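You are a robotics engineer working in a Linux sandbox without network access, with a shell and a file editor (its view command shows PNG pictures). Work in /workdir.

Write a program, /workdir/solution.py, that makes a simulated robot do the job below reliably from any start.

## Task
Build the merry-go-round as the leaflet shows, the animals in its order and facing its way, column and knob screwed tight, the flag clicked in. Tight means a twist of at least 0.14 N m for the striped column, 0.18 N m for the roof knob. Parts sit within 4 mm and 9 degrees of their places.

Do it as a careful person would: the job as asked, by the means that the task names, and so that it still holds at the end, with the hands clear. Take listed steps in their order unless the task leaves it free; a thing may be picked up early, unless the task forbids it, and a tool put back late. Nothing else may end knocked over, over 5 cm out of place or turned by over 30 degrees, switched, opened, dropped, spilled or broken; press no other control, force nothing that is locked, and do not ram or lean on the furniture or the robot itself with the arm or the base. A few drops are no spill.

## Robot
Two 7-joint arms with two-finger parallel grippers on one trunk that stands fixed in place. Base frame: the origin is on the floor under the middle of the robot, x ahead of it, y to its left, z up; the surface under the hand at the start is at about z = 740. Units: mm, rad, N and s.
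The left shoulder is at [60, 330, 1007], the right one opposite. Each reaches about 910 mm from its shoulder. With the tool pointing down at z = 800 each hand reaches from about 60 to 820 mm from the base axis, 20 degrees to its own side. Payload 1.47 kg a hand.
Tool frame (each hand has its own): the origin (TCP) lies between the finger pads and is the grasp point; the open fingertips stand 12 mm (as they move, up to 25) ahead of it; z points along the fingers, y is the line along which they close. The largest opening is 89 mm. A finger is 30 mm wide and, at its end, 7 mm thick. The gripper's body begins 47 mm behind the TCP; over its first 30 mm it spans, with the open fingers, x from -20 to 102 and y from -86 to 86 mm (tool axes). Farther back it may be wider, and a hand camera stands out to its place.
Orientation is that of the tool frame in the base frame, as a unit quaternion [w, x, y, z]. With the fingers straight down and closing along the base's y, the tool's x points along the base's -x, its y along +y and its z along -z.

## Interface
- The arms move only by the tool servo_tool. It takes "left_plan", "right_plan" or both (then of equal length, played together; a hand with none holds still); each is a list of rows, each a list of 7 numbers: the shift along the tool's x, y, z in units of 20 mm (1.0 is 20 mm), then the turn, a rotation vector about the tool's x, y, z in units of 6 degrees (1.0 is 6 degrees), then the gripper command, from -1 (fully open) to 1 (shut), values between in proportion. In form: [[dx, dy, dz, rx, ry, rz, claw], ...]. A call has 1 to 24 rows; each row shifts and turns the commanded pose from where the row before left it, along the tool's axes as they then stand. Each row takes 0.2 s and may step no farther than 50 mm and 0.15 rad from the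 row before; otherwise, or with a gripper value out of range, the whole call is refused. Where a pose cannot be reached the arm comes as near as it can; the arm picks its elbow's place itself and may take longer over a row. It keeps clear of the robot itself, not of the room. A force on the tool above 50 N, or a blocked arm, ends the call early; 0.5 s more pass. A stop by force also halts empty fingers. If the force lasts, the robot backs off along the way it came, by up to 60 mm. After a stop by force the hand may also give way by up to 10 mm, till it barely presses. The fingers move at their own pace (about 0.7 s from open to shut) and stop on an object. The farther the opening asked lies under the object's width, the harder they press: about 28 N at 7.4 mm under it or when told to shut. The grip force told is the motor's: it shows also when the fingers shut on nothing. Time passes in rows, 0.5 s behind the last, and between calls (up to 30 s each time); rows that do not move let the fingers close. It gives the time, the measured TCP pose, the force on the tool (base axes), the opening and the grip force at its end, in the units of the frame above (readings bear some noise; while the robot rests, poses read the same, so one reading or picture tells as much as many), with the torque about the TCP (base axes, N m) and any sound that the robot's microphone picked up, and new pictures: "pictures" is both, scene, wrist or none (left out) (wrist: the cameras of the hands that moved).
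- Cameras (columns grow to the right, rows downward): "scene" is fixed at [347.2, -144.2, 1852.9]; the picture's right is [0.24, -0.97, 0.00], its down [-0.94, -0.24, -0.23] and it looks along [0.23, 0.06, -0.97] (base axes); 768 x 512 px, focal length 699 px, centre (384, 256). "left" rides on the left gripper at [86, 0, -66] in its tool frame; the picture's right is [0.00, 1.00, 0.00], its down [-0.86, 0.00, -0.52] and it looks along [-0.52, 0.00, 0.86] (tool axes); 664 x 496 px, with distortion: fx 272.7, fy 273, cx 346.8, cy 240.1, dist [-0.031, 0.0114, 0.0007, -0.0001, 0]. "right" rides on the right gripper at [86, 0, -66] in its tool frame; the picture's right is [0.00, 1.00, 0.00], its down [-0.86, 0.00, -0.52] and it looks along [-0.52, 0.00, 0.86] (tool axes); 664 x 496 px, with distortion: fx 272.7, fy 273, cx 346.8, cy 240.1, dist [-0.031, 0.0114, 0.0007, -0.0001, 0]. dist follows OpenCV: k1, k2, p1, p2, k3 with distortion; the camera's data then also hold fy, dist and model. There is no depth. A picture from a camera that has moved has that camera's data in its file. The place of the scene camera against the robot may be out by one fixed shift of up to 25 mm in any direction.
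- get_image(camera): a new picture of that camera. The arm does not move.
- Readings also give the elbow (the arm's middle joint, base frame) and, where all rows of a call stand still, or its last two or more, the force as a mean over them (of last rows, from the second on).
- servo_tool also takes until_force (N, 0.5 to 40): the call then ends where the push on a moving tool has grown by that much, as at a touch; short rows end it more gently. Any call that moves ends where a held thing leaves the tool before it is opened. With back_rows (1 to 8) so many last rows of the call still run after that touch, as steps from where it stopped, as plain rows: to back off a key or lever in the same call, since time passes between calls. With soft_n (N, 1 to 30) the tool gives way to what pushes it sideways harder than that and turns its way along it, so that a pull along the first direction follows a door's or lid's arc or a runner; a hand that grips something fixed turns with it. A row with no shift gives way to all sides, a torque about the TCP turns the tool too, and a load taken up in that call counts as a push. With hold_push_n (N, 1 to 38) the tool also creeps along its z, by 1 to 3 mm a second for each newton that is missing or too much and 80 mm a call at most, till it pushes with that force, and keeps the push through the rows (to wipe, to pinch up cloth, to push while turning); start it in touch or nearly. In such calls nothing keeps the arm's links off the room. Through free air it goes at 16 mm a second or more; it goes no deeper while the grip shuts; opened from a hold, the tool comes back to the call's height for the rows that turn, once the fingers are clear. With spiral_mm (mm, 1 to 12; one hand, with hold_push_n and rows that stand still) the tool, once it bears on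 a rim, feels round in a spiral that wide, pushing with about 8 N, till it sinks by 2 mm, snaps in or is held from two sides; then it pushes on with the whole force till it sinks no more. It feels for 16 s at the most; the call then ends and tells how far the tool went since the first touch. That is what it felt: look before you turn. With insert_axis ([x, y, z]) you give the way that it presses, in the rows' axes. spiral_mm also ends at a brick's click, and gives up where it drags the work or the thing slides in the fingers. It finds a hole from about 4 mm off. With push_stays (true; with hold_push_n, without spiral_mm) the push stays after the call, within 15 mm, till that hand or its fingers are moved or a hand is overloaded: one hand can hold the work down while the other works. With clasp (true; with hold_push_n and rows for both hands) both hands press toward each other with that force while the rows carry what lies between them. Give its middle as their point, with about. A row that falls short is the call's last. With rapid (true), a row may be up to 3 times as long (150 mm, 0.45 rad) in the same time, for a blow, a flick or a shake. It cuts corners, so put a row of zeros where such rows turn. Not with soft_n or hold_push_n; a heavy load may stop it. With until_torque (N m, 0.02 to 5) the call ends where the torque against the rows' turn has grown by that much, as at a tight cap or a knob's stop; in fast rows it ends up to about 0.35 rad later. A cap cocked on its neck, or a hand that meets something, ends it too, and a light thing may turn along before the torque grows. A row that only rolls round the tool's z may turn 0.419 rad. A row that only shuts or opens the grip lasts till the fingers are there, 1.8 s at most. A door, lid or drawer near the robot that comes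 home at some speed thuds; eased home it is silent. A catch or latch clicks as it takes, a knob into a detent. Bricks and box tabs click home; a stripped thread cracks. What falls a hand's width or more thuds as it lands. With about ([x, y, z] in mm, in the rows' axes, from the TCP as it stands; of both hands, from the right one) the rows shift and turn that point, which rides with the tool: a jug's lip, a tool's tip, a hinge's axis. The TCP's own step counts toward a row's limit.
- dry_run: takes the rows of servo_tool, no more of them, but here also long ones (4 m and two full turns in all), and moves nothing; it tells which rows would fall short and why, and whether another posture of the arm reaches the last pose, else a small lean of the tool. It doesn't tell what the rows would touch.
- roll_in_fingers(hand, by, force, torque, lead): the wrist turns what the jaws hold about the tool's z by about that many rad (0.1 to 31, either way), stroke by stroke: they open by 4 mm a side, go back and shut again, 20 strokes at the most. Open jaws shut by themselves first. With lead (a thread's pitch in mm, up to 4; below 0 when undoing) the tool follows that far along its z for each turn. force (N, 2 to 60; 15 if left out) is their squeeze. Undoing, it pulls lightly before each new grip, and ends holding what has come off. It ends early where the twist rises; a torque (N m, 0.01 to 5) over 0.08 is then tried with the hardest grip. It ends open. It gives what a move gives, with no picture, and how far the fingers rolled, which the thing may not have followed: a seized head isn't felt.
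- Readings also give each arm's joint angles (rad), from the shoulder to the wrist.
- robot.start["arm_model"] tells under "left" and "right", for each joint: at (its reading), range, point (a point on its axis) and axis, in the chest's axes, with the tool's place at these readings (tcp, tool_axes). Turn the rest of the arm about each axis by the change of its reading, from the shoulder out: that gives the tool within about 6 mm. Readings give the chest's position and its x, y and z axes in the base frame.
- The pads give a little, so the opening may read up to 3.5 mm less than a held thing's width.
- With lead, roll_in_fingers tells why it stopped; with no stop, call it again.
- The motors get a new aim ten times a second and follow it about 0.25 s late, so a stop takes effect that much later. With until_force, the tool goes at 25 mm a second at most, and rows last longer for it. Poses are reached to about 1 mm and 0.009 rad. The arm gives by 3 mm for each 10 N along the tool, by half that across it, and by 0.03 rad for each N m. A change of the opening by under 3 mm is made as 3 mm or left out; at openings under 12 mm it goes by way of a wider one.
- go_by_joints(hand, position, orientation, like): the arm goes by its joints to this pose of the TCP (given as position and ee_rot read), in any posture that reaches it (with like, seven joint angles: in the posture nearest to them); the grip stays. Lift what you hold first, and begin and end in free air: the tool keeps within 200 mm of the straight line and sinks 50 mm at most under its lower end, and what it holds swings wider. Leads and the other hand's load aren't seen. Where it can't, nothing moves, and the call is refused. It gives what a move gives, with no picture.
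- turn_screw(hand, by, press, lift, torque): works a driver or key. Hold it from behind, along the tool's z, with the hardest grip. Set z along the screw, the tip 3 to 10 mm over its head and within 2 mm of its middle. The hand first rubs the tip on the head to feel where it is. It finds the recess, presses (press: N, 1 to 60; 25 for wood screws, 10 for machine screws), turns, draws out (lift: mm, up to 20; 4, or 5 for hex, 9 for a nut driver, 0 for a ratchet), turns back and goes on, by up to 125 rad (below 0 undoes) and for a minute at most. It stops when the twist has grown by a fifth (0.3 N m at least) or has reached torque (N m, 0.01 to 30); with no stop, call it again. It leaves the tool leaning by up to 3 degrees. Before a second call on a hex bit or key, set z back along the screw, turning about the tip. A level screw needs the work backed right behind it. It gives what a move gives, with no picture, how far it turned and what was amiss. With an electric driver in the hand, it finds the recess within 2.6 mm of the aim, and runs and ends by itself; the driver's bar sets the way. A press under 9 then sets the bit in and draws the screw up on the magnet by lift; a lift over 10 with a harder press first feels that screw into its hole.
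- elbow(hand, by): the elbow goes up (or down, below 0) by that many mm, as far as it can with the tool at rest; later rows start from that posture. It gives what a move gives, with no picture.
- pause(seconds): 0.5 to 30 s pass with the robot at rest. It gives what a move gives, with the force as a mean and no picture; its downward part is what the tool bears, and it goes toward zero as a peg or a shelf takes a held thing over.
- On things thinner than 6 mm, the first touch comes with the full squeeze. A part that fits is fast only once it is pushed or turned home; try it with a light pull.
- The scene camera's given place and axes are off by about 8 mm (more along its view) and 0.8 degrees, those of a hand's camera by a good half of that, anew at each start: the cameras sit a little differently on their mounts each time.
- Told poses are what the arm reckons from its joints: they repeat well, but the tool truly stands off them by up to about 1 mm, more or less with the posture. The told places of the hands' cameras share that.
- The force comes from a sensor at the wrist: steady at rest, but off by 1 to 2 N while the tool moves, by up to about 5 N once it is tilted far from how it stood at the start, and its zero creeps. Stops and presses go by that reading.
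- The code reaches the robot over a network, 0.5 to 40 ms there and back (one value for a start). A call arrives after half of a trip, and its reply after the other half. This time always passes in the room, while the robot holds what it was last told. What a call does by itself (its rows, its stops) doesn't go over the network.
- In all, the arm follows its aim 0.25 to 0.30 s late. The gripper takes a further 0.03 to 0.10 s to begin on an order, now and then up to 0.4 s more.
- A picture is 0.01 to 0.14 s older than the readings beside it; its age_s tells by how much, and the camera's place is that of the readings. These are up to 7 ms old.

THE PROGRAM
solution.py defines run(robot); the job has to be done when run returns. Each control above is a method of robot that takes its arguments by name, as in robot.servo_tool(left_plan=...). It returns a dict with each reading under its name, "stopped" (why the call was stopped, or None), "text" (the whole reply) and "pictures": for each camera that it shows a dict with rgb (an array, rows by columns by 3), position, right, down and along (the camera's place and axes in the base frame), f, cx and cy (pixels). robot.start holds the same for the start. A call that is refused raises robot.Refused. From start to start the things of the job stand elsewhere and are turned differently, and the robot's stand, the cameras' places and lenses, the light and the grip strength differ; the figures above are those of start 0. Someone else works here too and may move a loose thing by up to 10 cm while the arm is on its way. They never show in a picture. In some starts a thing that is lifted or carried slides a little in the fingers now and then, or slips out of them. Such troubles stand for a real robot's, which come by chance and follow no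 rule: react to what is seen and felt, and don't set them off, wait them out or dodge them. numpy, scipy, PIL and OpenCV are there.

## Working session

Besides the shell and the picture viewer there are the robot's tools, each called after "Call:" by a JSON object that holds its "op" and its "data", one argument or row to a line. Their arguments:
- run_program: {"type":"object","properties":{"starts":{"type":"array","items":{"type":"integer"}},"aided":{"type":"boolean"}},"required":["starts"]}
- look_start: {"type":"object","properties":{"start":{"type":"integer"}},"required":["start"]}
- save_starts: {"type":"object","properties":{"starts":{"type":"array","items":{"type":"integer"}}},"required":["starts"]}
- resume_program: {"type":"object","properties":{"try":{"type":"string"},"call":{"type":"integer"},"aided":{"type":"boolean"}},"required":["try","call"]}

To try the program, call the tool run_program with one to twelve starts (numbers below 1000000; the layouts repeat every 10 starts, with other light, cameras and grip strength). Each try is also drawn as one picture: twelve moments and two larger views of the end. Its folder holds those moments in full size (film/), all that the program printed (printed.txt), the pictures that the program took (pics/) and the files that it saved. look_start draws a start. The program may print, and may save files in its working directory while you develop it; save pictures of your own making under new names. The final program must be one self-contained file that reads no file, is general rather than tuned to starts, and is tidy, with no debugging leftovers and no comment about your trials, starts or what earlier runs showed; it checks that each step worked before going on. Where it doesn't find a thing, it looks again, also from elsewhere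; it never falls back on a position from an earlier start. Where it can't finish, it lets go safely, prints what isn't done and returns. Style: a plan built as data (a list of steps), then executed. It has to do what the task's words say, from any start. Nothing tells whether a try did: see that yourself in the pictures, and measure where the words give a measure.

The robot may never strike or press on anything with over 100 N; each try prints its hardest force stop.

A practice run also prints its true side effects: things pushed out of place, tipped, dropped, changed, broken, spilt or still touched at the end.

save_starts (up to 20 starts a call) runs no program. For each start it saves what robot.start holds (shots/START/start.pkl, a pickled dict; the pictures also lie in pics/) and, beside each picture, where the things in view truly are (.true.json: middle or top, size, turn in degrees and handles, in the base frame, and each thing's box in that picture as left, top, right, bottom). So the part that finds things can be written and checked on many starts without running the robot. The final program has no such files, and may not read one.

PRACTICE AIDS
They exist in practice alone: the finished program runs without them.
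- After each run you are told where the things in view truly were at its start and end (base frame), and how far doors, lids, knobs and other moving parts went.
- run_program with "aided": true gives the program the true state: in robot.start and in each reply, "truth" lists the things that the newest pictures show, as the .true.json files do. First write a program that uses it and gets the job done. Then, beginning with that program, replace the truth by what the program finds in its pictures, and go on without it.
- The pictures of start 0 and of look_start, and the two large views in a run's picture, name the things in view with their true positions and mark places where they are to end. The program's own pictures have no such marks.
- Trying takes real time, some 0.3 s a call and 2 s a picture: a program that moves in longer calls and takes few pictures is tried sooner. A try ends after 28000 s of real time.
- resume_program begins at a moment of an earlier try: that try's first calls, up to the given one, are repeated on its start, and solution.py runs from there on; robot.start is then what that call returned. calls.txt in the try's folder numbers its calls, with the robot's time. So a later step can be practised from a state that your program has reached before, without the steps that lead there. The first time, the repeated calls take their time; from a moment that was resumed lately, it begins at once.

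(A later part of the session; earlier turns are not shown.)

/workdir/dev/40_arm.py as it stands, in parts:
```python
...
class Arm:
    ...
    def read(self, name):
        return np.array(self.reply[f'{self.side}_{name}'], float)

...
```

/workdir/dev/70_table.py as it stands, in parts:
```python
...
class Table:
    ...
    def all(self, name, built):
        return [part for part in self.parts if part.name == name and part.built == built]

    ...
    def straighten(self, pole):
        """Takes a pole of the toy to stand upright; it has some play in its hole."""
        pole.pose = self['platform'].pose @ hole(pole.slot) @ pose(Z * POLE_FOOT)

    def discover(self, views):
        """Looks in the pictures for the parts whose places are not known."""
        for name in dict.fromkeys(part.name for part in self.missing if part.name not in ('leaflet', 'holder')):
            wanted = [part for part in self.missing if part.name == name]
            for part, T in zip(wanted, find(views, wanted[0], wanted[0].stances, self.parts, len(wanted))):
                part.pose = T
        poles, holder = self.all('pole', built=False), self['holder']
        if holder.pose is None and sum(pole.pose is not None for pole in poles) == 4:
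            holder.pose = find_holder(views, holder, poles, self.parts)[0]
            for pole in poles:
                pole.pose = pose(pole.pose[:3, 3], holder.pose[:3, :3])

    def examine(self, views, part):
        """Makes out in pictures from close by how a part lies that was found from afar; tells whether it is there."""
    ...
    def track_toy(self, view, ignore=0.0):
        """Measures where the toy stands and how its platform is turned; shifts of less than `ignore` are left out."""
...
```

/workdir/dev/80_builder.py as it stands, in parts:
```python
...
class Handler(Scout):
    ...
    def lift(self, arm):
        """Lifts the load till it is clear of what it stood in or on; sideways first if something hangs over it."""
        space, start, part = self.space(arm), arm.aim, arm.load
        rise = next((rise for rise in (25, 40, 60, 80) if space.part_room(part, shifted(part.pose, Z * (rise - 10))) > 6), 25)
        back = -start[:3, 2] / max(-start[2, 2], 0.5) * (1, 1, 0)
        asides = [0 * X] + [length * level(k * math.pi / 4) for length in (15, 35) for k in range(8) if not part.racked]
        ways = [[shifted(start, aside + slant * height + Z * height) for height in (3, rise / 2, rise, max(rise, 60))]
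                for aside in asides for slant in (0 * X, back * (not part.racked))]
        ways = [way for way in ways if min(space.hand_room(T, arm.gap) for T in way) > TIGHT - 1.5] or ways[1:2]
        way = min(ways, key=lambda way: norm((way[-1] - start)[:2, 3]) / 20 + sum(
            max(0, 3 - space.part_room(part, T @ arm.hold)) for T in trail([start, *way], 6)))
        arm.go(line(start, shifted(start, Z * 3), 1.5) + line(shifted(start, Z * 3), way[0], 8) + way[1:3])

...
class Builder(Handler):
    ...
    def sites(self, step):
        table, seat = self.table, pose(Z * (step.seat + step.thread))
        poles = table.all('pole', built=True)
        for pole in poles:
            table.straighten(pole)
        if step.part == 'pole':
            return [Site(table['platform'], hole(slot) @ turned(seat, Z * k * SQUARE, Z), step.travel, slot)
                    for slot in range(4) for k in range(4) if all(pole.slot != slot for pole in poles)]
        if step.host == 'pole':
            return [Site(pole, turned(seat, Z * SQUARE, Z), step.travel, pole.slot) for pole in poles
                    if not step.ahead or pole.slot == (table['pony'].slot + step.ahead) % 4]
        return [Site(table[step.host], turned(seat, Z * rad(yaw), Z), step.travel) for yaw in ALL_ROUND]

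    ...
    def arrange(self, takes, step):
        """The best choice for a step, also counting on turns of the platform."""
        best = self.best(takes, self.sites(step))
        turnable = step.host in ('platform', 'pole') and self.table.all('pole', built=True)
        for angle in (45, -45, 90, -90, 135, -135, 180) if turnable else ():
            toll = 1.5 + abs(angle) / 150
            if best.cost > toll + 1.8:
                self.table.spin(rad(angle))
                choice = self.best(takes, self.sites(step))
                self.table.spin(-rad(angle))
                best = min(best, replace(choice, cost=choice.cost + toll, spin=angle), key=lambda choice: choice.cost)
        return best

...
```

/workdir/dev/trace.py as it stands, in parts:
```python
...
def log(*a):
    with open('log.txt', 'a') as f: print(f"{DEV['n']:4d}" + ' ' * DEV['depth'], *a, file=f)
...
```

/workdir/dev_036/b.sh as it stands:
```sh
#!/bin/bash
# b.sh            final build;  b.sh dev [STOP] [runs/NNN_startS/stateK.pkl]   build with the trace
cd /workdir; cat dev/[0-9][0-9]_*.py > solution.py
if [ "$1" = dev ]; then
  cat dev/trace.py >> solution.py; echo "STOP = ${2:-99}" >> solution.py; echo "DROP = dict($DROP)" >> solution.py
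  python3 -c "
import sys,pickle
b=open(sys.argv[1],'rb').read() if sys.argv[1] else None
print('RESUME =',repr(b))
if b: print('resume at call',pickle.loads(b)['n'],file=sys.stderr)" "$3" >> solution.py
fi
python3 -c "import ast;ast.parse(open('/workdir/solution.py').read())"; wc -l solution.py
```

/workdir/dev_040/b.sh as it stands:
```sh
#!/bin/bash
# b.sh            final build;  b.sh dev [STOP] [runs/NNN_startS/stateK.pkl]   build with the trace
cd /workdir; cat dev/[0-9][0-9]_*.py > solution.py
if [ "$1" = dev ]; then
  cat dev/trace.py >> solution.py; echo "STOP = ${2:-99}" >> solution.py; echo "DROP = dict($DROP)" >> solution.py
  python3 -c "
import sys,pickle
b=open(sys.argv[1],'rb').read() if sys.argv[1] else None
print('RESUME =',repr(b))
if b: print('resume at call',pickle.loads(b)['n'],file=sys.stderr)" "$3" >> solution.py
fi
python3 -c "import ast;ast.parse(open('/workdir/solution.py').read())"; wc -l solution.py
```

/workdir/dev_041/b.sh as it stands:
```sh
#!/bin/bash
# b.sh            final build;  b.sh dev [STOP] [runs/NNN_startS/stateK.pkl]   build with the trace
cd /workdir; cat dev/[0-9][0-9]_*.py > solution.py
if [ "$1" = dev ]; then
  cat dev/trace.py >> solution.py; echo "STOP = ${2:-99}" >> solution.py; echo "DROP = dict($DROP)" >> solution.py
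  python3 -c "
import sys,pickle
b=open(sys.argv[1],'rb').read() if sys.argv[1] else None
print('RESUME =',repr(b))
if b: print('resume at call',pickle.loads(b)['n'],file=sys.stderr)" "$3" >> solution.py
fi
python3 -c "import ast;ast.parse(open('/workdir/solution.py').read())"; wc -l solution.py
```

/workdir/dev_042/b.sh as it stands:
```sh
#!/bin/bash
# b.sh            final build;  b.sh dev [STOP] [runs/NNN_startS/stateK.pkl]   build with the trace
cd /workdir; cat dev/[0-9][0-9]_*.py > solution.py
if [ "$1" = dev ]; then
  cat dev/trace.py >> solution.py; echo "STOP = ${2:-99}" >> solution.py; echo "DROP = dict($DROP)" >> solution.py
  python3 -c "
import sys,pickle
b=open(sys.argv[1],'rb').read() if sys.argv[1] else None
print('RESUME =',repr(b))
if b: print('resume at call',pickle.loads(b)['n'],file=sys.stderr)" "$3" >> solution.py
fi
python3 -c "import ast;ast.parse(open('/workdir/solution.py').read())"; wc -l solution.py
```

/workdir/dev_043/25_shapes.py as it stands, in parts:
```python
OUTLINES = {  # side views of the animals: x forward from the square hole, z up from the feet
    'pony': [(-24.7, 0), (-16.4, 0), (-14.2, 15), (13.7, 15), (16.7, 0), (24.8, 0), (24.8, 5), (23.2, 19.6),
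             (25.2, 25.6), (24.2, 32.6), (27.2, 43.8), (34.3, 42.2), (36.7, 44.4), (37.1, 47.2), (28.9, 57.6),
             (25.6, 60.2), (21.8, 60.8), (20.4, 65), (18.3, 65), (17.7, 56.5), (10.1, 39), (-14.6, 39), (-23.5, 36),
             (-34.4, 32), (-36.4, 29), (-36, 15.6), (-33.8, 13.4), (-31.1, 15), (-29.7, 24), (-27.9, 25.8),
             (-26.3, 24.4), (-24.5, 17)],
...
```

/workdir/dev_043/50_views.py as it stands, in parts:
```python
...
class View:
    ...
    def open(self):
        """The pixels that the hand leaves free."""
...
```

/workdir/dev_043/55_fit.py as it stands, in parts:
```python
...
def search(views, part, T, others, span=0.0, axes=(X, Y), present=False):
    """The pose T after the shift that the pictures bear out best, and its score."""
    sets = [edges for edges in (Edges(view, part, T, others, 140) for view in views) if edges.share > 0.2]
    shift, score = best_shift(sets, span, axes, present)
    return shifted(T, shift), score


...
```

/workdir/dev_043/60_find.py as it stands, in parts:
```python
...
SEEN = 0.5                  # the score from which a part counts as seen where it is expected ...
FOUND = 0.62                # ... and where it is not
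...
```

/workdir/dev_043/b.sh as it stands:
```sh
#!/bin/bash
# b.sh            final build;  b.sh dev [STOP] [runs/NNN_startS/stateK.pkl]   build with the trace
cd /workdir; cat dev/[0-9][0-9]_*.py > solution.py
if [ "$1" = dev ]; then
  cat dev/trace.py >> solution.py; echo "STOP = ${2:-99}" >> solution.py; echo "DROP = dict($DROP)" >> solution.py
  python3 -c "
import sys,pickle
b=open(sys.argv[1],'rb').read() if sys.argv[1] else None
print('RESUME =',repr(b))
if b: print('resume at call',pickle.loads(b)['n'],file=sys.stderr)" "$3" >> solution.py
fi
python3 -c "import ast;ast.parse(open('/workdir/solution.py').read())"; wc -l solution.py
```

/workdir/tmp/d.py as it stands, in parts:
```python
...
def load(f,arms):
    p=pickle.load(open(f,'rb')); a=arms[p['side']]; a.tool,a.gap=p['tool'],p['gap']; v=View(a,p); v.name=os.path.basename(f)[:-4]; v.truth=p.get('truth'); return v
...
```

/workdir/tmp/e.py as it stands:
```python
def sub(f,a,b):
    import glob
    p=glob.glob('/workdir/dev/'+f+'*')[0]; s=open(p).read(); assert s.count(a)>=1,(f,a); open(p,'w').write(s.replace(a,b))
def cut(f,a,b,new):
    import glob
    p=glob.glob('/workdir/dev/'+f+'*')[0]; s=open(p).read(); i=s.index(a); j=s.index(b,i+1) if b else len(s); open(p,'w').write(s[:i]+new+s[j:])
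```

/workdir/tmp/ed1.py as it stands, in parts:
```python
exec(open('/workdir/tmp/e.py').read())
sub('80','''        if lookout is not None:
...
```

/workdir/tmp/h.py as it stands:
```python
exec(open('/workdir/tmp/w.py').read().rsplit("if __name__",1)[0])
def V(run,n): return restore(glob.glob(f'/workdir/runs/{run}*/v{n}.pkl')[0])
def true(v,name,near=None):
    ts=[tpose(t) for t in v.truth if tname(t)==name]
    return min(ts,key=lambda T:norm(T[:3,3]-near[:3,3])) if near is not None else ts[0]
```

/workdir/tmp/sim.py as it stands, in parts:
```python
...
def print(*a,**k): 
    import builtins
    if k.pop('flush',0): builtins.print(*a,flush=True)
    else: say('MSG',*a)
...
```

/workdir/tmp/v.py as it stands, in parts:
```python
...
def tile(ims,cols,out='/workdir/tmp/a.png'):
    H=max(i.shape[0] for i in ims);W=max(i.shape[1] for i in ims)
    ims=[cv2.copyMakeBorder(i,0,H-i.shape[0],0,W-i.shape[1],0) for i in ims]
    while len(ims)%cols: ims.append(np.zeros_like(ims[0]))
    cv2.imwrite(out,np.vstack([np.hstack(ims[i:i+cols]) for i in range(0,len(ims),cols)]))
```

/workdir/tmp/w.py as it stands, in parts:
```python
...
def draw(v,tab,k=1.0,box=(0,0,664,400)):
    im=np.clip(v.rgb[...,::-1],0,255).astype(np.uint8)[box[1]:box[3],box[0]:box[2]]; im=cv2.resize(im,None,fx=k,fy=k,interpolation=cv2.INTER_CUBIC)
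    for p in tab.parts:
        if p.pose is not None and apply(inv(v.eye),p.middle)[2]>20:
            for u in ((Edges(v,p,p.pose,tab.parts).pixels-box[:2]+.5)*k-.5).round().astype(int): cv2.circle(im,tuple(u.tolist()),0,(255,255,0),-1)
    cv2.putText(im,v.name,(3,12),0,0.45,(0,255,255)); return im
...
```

```bash
cd /workdir && cat > tmp/ed2.py <<'EOF'
exec(open('/workdir/tmp/e.py').read())
sub('80','''        for pole in poles:
            table.straighten(pole)
        if step.part == 'pole':
''','''        if step.part == 'pole':
''')
sub('80','''        best = self.best(takes, self.sites(step))
        turnable = step.host in ('platform', 'pole') and self.table.all('pole', built=True)
        for angle in (45, -45, 90, -90, 135, -135, 180) if turnable else ():''','''        poles = self.table.all('pole', built=True)
        for pole in poles:
            self.table.straighten(pole)
        best = self.best(takes, self.sites(step))
        for angle in (45, -45, 90, -90, 135, -135, 180) if poles and step.host in ('platform', 'pole') else ():''')
EOF
python3 tmp/ed2.py; cat > tmp/n5.py <<'EOF'
exec(open('/workdir/tmp/h.py').read())
for f in sorted(glob.glob('/workdir/runs/04[023]*/log.txt')):
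    s=open(f).read()
    if '== step 11' not in s: continue
    s=s.split('== step 11')[1].split('== step 12')[0]
    out=[]
    for n in re.findall(r'track_upright v(\d+) column',s)[:4]:
        try: v,tab=V(f.split('/')[-2],n)
        except Exception as e: continue
        tab.track_toy(v)
        out.append([round(float(search([v],p,p.pose,tab.parts,4,present=True)[1]),2) for p in tab.riders if p.name in OUTLINES])
    print(f.split('/')[-2],*out[:1],*out[1:][-1:])
print(SEEN,FOUND)
EOF
OMP_NUM_THREADS=1 python3 tmp/n5.py
```

```text
040_start70 [0.77, 0.79, 0.78, 0.73]
040_start71 [0.66, 0.8, 0.79, 0.76]
040_start72 [0.88, 0.91, 0.89, 0.8]
040_start74 [0.78, 0.83, 0.75, 0.87] [0.77, 0.83, 0.75, 0.9]
040_start78 [0.68, 0.82, 0.74, 0.8]
040_start79 [0.64, 0.82, 0.75, 0.65]
042_start90 [0.72, 0.79, 0.81, 0.83]
042_start91 [0.68, 0.84, 0.8, 0.79]
042_start92 [0.77, 0.83, 0.78, 0.9]
042_start93 [0.75, 0.82, 0.75, 0.83]
042_start94 [0.8, 0.87, 0.78, 0.86]
042_start96 [0.78, 0.81, 0.83, 0.8]
042_start97 [0.9, 0.82, 0.77, 0.8] [0.74, 0.83, 0.72, 0.36]
042_start98 [0.66, 0.85, 0.77, 0.7]
042_start99 [0.74, 0.83, 0.75, 0.67]
043_start101 [0.65, 0.77, 0.69, 0.72] [0.38, 0.78, 0.76, 0.73]
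043_start103 [0.7, 0.81, 0.82, 0.81] [0.7, 0.81, 0.85, 0.8]
043_start104 [0.77, 0.83, 0.82, 0.86] [0.79, 0.81, 0.77, 0.82]
043_start105 [0.8, 0.83, 0.76, 0.88] [0.8, 0.84, 0.72, 0.11]
043_start106 [0.69, 0.78, 0.77, 0.91]
043_start107 [0.89, 0.76, 0.74, 0.77] [0.88, 0.73, 0.73, 0.77]
043_start108 [0.74, 0.81, 0.74, 0.89] [0.75, 0.81, 0.72, 0.89]
043_start109 [0.69, 0.85, 0.75, 0.8] [0.67, 0.85, 0.78, 0.76]
0.5 0.62
```

```bash
cd /workdir && cat > tmp/n6.py <<'EOF'
exec(open('/workdir/tmp/h.py').read())
ims=[]
for run in ('042_start97','043_start101'):
    s=open(f'/workdir/runs/{run}/log.txt').read().split('== step 11')[1].split('== step 12')[0]
    n=re.findall(r'track_upright v(\d+) column',s)[:4][-1]
    v,tab=V(run,n); tab.track_toy(v); ims.append(draw(v,tab,2,(170,60,502,300)))
    print([(p.name,round(float(search([v],p,p.pose,tab.parts,4,present=True)[1]),2)) for p in tab.riders if p.name in OUTLINES])
tile(ims,2)
EOF
OMP_NUM_THREADS=1 python3 tmp/n6.py
```

```text
[('elephant', 0.74), ('rabbit', 0.83), ('lion', 0.72), ('pony', 0.36)]
[('elephant', 0.38), ('rabbit', 0.78), ('lion', 0.76), ('pony', 0.73)]
```

View /workdir/tmp/a.png

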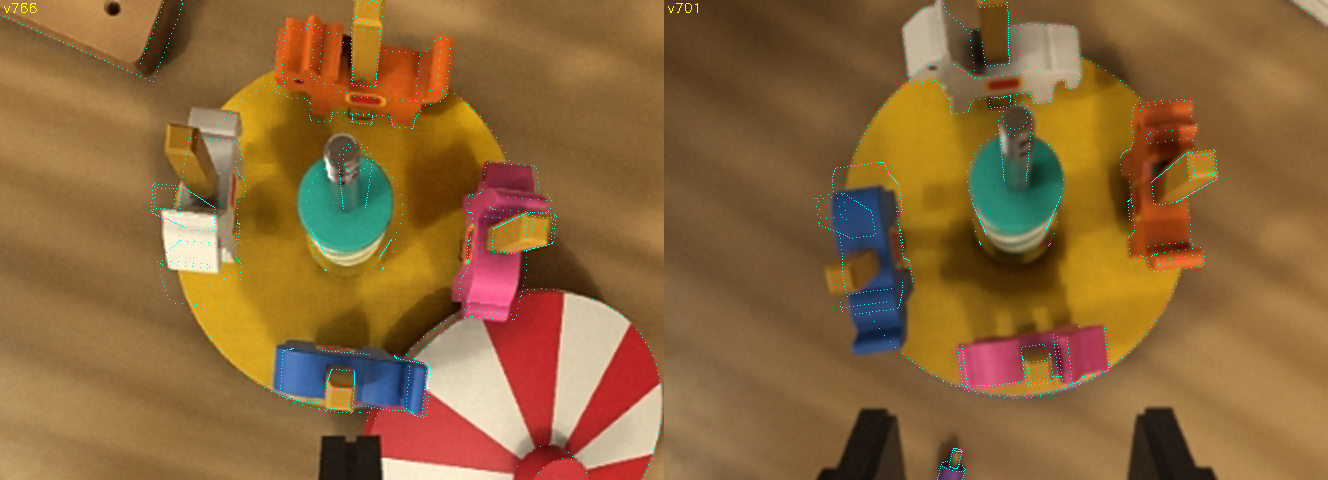

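```bash
cd /workdir && cat > tmp/n7.py <<'EOF'
import pickle,glob,os,sys
for run,ns in (('043_start101',(570,701,1040,1070)),('042_start97',(766,))):
    have=sorted(int(os.path.basename(f)[1:-4]) for f in glob.glob(f'/workdir/runs/{run}/v*.pkl'))
    for n in ns:
        n=min(have,key=lambda h:abs(h-n)); p=pickle.load(open(f'/workdir/runs/{run}/v{n}.pkl','rb'))
        print(run,n,[(t['name'].split()[-1],t['centre'],t['tilt']) for t in p['truth'] if any(k in t['name'] for k in('pole','eleph','pony'))])
EOF
python3 tmp/n7.py
```

```text
043_start101 571 [('pole', [649.0, -106.0, 840.0], 0), ('pole', [668.0, -15.0, 840.0], 0), ('elephant', [573.0, 2.0, 839.0], 1), ('pole', [557.0, -88.0, 840.0], 0), ('pole', [576.0, 4.0, 840.0], 0)]
043_start101 701 [('pole', [648.0, -106.0, 840.0], 0), ('pony', [667.0, -15.0, 842.0], 0), ('pole', [667.0, -14.0, 840.0], 0), ('elephant', [563.0, -6.0, 845.0], 14), ('pole', [557.0, -88.0, 840.0], 0), ('pole', [566.0, -4.0, 847.0], 13)]
043_start101 1037 [('pole', [648.0, -106.0, 840.0], 0), ('pony', [667.0, -14.0, 842.0], 0), ('pole', [667.0, -14.0, 840.0], 0), ('elephant', [572.0, 1.0, 839.0], 1), ('pole', [557.0, -88.0, 840.0], 0), ('pole', [575.0, 4.0, 840.0], 0)]
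043_start101 1071 [('pole', [648.0, -106.0, 840.0], 0), ('pony', [667.0, -14.0, 842.0], 0), ('pole', [667.0, -14.0, 840.0], 0), ('elephant', [572.0, 1.0, 839.0], 1), ('pole', [557.0, -88.0, 840.0], 0), ('pole', [575.0, 4.0, 840.0], 0)]
042_start97 766 [('pole', [687.0, -154.0, 841.0], 1), ('pony', [620.0, -103.0, 851.0], 9), ('pole', [558.0, -178.0, 839.0], 3), ('elephant', [558.0, -181.0, 839.0], 4), ('pole', [620.0, -103.0, 848.0], 9), ('pole', [634.0, -230.0, 839.0], 1)]
```

```bash
cd /workdir && for f in runs/03[4-9]*/log.txt runs/04*/log.txt; do grep -A3 'left the tool' $f | awk -v f=$(basename $(dirname $f)) '/left the tool/{l=$0} /!!/{ if(l!=""){gsub(/ +/," ",l); gsub(/F \[[^]]*\]/,"",l); gsub(/stopped in|\(.*/,"",l); print f, l, $5, $6; l=""}}'; done | cut -c1-140; ls -d runs/03[4-9]* runs/04[023]* | wc -l; cat dev/60_find.py | sed -n 60,206p
```

```text
034_start35  280 servo l [746.2 298.4 899.5]  gap 0.0  row 6  pole slipped
034_start35  408 servo l [624.2 403.9 924.3]  gap 0.0 heard: thud |  row 8  elephant slipped
034_start35  536 servo l [ 655.9 408.7 1053.8]  gap 0.0 heard: thud |  row 9  lion slipped
034_start47  588 servo l [636.1 22.5 934.9]  gap 0.0 heard: thud |  row 20  elephant slipped
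035_start55  364 servo l [684. 92.1 918.6]  gap 0.0 heard: thud |  row 19  elephant slipped
036_start63  213 servo r [ 441. -208.7 836.4]  gap 0.0  row 3  column slipped
036_start63  443 servo l [679.1 305.9 865.5]  gap 0.0 heard: thud |  row 6  pole slipped
036_start66  105 servo r [522.1 -9.9 834. ]  gap 23.1  row 6  bearing ring
036_start66  199 servo r [ 621. -486.9 799. ]  gap 0.0  row 6  column slipped
036_start66  577 servo l [705.1 330.5 870.7]  gap 0.0  row 4  lion slipped
040_start72  403 servo l [404.2 228.9 899. ]  gap 0.0 heard: thud |  row 21  pony slipped
040_start73  95 servo r [ 630.7 -486.5 859.5]  gap 0.0  row 5  bearing ring
040_start77  249 servo r [723.7 -9.5 942.1]  gap 0.0  row 11  pole slipped
040_start78  457 servo l [496.3 262.7 855.6]  gap 0.0  row 4  pony slipped
042_start91  586 servo l [555.2 99.2 929.2]  gap 0.0 heard: thud |  row 15  rabbit slipped
042_start95  324 servo l [557. 117.7 936.2]  gap 0.0  row 19  pole slipped
042_start98  303 servo l [548.4 101.2 936.2]  gap 0.0 heard: thud |  row 19  pole slipped
042_start98  595 servo l [753.7 392.8 825.6]  gap 0.0  row 7  lion slipped
042_start99  265 servo l [758.4 304.8 898.6]  gap 0.0  row 6  pole slipped
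042_start99 1042 servo l [621.5 407.3 874.1]  gap 0.0  row 18  rabbit slipped
043_start101  446 servo l [533.9 78.3 959. ]  gap 0.0 heard: thud |  row 23  lion slipped
043_start102  431 servo l [350. 420.5 865.7]  gap 0.0  row 5  pony slipped
043_start102  850 servo l [381.3 125.9 805.5]  gap 31.6  row 4  lion has
043_start103  356 servo l [373.7 255.8 864.2]  gap 0.0  row 6  pony slipped
043_start103  636 servo l [593.4 368.7 850.2]  gap 0.0  row 6  lion slipped
043_start103  930 servo r [ 386.3 -235.5 796. ]  gap 0.0  row 6  knob slipped
043_start104 1049 servo r [ 444.2 -227. 898.2]  gap 0.0 heard: thud |  row 6  flag slipped
043_start105  726 servo r [ 597.4 -286.9 823.6]  gap 0.7  row 6  roof slipped
043_start105  808 servo r [ 523.3 -479.1 907.8]  gap 0.0  row 12  roof slipped
043_start107  204 servo r [719.5 56.5 898.6]  gap 0.0  row 6  pole slipped
043_start108  367 servo l [636.9 119.1 989.9]  gap 0.0 heard: thud |  row 17  pole slipped
62
    views = [view for view in views if view.shows(point[None])[0]]
    return sorted(views, key=lambda view: norm(view.eye[:3, 3] - point))[:count]


def settle(views, part, T, others, span, present=False):
    """The best pose on the table near T, and its score."""
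    T = search(views, part, T, others, span, present=present)[0]
    racked = part.kind.lift and T[2, 2] > 0.98
    T = refine(views, part, on_table(T, 0.015, 0.02) if racked else on_table(T), others)
    return search(views, part, T, others, present=present)


def evidence(sets, score):
    """The score as weighed by the length of the edges in sight, so that no pose wins by hiding its misfits."""
    return (score - 0.25) * sum(edges.stride * edges.weights.sum() for edges in sets) ** 0.7


def ranked(views, part, others, results):
    """Poses with their scores, those with the most evidence first."""
    return sorted(results, key=lambda result: -evidence([Edges(view, part, result[0], others, 140) for view in views],
                                                        result[1]))


def locate(views, part, T, others, span, present=False):
    """Like settle, whichever way the part is turned."""
    def best(T, yaws, span):
        tries = [search(views[:2], part, part.moved(T, apply(T, part.heart), yaw), (), span, present=present) for yaw in yaws]
        return [T for T, score in sorted(tries, key=lambda result: -result[1]) if score > 0.5 * SEEN]

    yaws = part.yaws(T)
    rough = best(T, yaws, span)[:3]
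    if len(yaws) > 1:
        rough = [(best(T, yaws[1] * np.linspace(-0.4, 0.4, 5), 3) or [T])[0] for T in rough]
    return ranked(views, part, others, [settle(views, part, T, others, 3, present) for T in rough] or [(T, 0.0)])[0]


def polish(views, part, T, others, present=False):
    """The best pose near T, free to lean and to rise; and its score."""
    for angle in (0.2, 0.1, 0.05):
        T = search(views, part, T, (), 6, (Z, X), present)[0]
        for axis in (Z, X, Y):
            tries = [turned(T, axis * angle * sign, apply(T, part.heart)) for sign in (0, 1, -1)]
            T = max((search(views, part, T, (), 3, present=present) for T in tries), key=lambda result: result[1])[0]
    T = refine(views, part, Guess(T, pose(apply(T, part.heart)), (9, 9, 9, 0.2, 0.2, 0.2)), others, (5, 3.5, 2.5, 1.5))
    if part.kind.period == ROUND or part.name == 'pole' and abs(T[2, 2]) < 0.9:
        T = T @ pose(0 * X, rot(Z * heading(T[2, :3])))
    return search(views, part, T, others, present=present)


def make_out(views, part, place, others):
    """The best pose, leaning any way, with the part's middle near the place; and its score."""
    leans = sorted(map(part.resting, part.ups()), key=lambda T: apply(T, part.heart)[2])
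    leans = leans[:3] + [T for T in leans[3:] if apply(T, part.heart)[2] < place[2] + 15]
    rough = [search(views[:2], part, part.moved(shifted(T, place - apply(T, part.heart)), place, yaw), (),
                    6 + 0.1 * part.shape.radius) for T in leans for yaw in part.yaws(T)]
    rough.sort(key=lambda result: -result[1])
    return ranked(views, part, others, [polish(views, part, T, others) for T, _ in rough[:8]])[0]


def propped(part, T, others):
    """Whether the part, at the pose T, either lies on the table or touches something else."""
    cloud = apply(T, part.shape.cloud)
    feet, tree = cloud[cloud[:, 2] < TABLE_Z + 3, :2], cKDTree(cloud)
    return len(feet) > 0 and np.ptp(feet, axis=0).max() > 30 or any(
        tree.query(apply(other.pose, other.shape.cloud), distance_upper_bound=9)[0].min() < 9
        for other in others if other is not part and other.pose is not None)


def on_platform(views, pole, platform, others):
    """Poses, with their scores, at which a pole may lie on the platform; against that, only its edges show."""
    views = [view for view in nearest_views(views, platform.middle, 3) if view.scale(platform.middle) > 0.7]
    stance = shifted(pole.resting(pole.kind.falls[0]), Z * (platform.middle[2] - TABLE_Z))
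    results = [locate(views, pole, pole.moved(stance, platform.middle + (x, y, 0)), others, 13, True)
               for x, y in itertools.product(range(-84, 85, 24), repeat=2) if 25 < math.hypot(x, y) < 95]
    return [(T, score) for T, score in results if sum(Edges(view, pole, T, others).share > 0.5 for view in views) > 1]


def find(views, part, stances, others, count=1, present=False):
    """Poses (the best first) at which the pictures show such a part, anywhere on the table in one of the stances.

    A part that was lost may also lie on something, or lean against it.
    """
    results = []
    for stance in stances:
        places = []
        for view in views:
            for point in spots(view, part, apply(stance, part.heart)[2], others):
                if all(norm(point - place) > 14 for place in places):
                    places.append(point)
        results += [locate(nearest_views(views, place, 3), part, part.moved(stance, place), others,
                           6 + 0.14 * part.shape.radius, present) for place in places]

    def plain(T, score):
        return score > PLAIN and max(Edges(view, part, T, others).share for view in views) > 0.8

    if part.lost_at is not None and not any(plain(*result) for result in results):
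        odd = [make_out(nearest_views(views, place, 3), part, place, others) for place in perches(views, part, others)[:3]]
        for other in others:
            odd += on_platform(views, part, other, others) if (part.name, other.name) == ('pole', 'platform') else []
        results += [(T, score - (0.05 if propped(part, T, others) else 0.18)) for T, score in odd]
    chosen, results = [], sorted(results, key=lambda result: -result[1])
    for T, score in results if part.lost_at is None else ranked(views, part, others, results):
        if score > (SEEN if present else FOUND) and all(norm(apply(T, part.heart) - apply(other, part.heart)) > 25
                                                        for other in chosen):
            chosen.append(T)
    return chosen[:count]


def sight(views, part):
    """Where each picture, taken by itself, shows a big part; the poses have the camera's error in them."""
    rest, found = part.resting(Z), []
    for view in views:
        for point in spots(view, part, apply(rest, part.heart)[2], ()):
            tries = [search([view], part, part.moved(rest, point, yaw), (), 25) for yaw in part.yaws(rest)]
            T = max(tries, key=lambda result: result[1])[0]
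            T = refine([view], part, Guess(T, pose(T[:3, 3]), (15, 15, 15, 0.01, 0.01, 0.3)), (), (5, 3.5, 2.5, 1.5))
            if Edges(view, part, T, ()).share > 0.7 and search([view], part, T, ())[1] > SEEN:
                found.append((view, part, T))
    middle = np.median([T[:2, 3] for _, _, T in found] or [(0, 0)], axis=0)
    return [(view, part, T) for view, _, T in found if norm(T[:2, 3] - middle) < 25]


def find_leaflet(views, leaflet):
    """The pose at which the leaflet, standing behind the parts, covers most of the white and least of the rest."""
    sheet = leaflet.shape.cloud[:45 * 32].reshape(45, 32, 3)[::4, ::4].reshape(-1, 3)
    best, steps = np.array([800.0, 0.0, 0.0]), np.array([30.0, 40.0, 0.1])
    for counts in ((5, 10, 5), (3, 3, 3), (3, 3, 3)):
        grid = best + steps * np.array(list(itertools.product(*(range(-k, k + 1) for k in counts))))
        points = np.array([apply(pose((x, y, TABLE_Z), rot(Z * yaw)), sheet) for x, y, yaw in grid])
        scores = 0
        for view in views:
            white, pixels = cv2.blur(view.tint(('white',)), (9, 9)), view.project(points)
            scores = scores + (view.shows(points) * (sample(white, pixels.clip(-9, 3e3)) - 0.4)).sum(1)
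        best, steps = grid[np.argmax(scores)], steps / 3
    return settle(views, leaflet, pose((*best[:2], TABLE_Z), rot(Z * best[2])), (), 24)


def find_holder(views, holder, poles, others):
    """The holder has one more place than there are poles, at either end of their row."""
    feet = np.array([pole.pose[:3, 3] for pole in poles])
    along = np.linalg.svd(feet - feet.mean(0))[2][0]
    tries = [holder.moved(holder.resting(Z), feet.mean(0) + side * along * POLE_PITCH / 2, heading(along))
             for side in (1, -1)]
    near = nearest_views(views, feet.mean(0), 4)
    return max((search(near, holder, T, others, 2) for T in tries), key=lambda result: result[1])
```

```bash
cd /workdir && python3 - <<'EOF'
exec(open('/workdir/tmp/e.py').read())
sub('80','for rise in (25, 40, 60, 80) if','for rise in (25, 40, 60, 80, 100) if')
EOF
cat tmp/two.sh; timeout 560 tmp/two.sh fd 1 4 2>&1 | tail -20
```

```text
#!/bin/bash
# two.sh MODE first last
cd /workdir; export OMP_NUM_THREADS=1
(timeout ${T:-560} python3 tmp/sim.py $1 $(seq $2 2 $3) > tmp/o1.txt 2>&1 &  timeout ${T:-560} python3 tmp/sim.py $1 $(seq $(($2+1)) 2 $3) > tmp/o2.txt 2>&1; wait); cat tmp/o1.txt tmp/o2.txt | cut -c1-${W:-330}
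           ~~~~~~~~~~~~~~~~~~~~~~~~~~~~^~~~~~~~~~~~~~~
TypeError: unsupported operand type(s) for *: 'float' and 'NoneType'
 {'DROP': 8, 'relay True': 4, 'haul True': 2, 'spin': 2, 'MSG': 8} worst inf rows 5808 90s
    FAIL roof [ 597. -322.] up[ 0. -0.  1.] z170 x0 arrange roof 0.6
2 lf.rgb, (0, 0), 0.6), cv2.COLOR_RGB2HSV))
                                                                     ^^^^^^^^
  File "/workdir/dev/50_views.py", line 95, in rgb
    return self.raw.astype(np.float32) * self.arm.gain
           ~~~~~~~~~~~~~~~~~~~~~~~~~~~~^~~~~~~~~~~~~~~
TypeError: unsupported operand type(s) for *: 'float' and 'NoneType'
 {'DROP': 8, 'relay True': 5, 'haul True': 1, 'spin': 2, 'swing': 6, 'MSG': 8} worst inf rows 5620 89s
    FAIL roof [ 455. -274.] up[ 0. -0.  1.] z94 x-1 arrange roof 0.7
4 lf.rgb, (0, 0), 0.6), cv2.COLOR_RGB2HSV))
                                                                     ^^^^^^^^
  File "/workdir/dev/50_views.py", line 95, in rgb
    return self.raw.astype(np.float32) * self.arm.gain
           ~~~~~~~~~~~~~~~~~~~~~~~~~~~~^~~~~~~~~~~~~~~
TypeError: unsupported operand type(s) for *: 'float' and 'NoneType'
 {'DROP': 5, 'relay True': 1, 'MSG': 5} worst 6.4 rows 3531 51s
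    FAIL roof [ 517. -268.] up[ 0. -0.  1.] z147 x1 arrange roof 0.6
```

```bash
cd /workdir && grep -n "Table\.\|Builder\.\|Scout\." tmp/sim.py | cut -c1-160
```

```text
62:Table.discover=discover; Table.relocate=lambda *a:True; Table.review=Table.check_neighbours=lambda *a:None; Table.track_toy=lambda *a,**k:True; Table.track_u
63:Builder.starts_thread=lambda *a:True
76:_pick=Builder.pick
85:Builder.pick=pick
92:_set=Builder.set_down
94:Builder.set_down=set_down
106:_glide=Builder.glide
113:Builder.glide=glide
```

```bash
cd /workdir && sed -i '63a Builder.confirm_animals=lambda *a:None' tmp/sim.py && timeout 560 tmp/two.sh fd 1 4 2>&1 | tail -20; dev/b.sh dev; rm -rf dev_044; cp -r dev dev_044; df -h /workdir | tail -1
```

```text
1 ok {'DROP': 9, 'relay True': 3, 'haul True': 1, 'spin': 1, 'MSG': 9} worst inf rows 5647 86s
3 ok {'DROP': 9, 'relay True': 3, 'haul True': 2, 'spin': 2, 'MSG': 9} worst inf rows 5787 93s
2 ok {'DROP': 9, 'relay True': 6, 'haul True': 1, 'spin': 2, 'swing': 6, 'MSG': 9} worst inf rows 6321 106s
4 ok {'DROP': 6, 'relay True': 1, 'haul True': 1, 'MSG': 6} worst 6.4 rows 4109 69s
2613 solution.py
/dev/vda        252G   15G   67G  19% /
```

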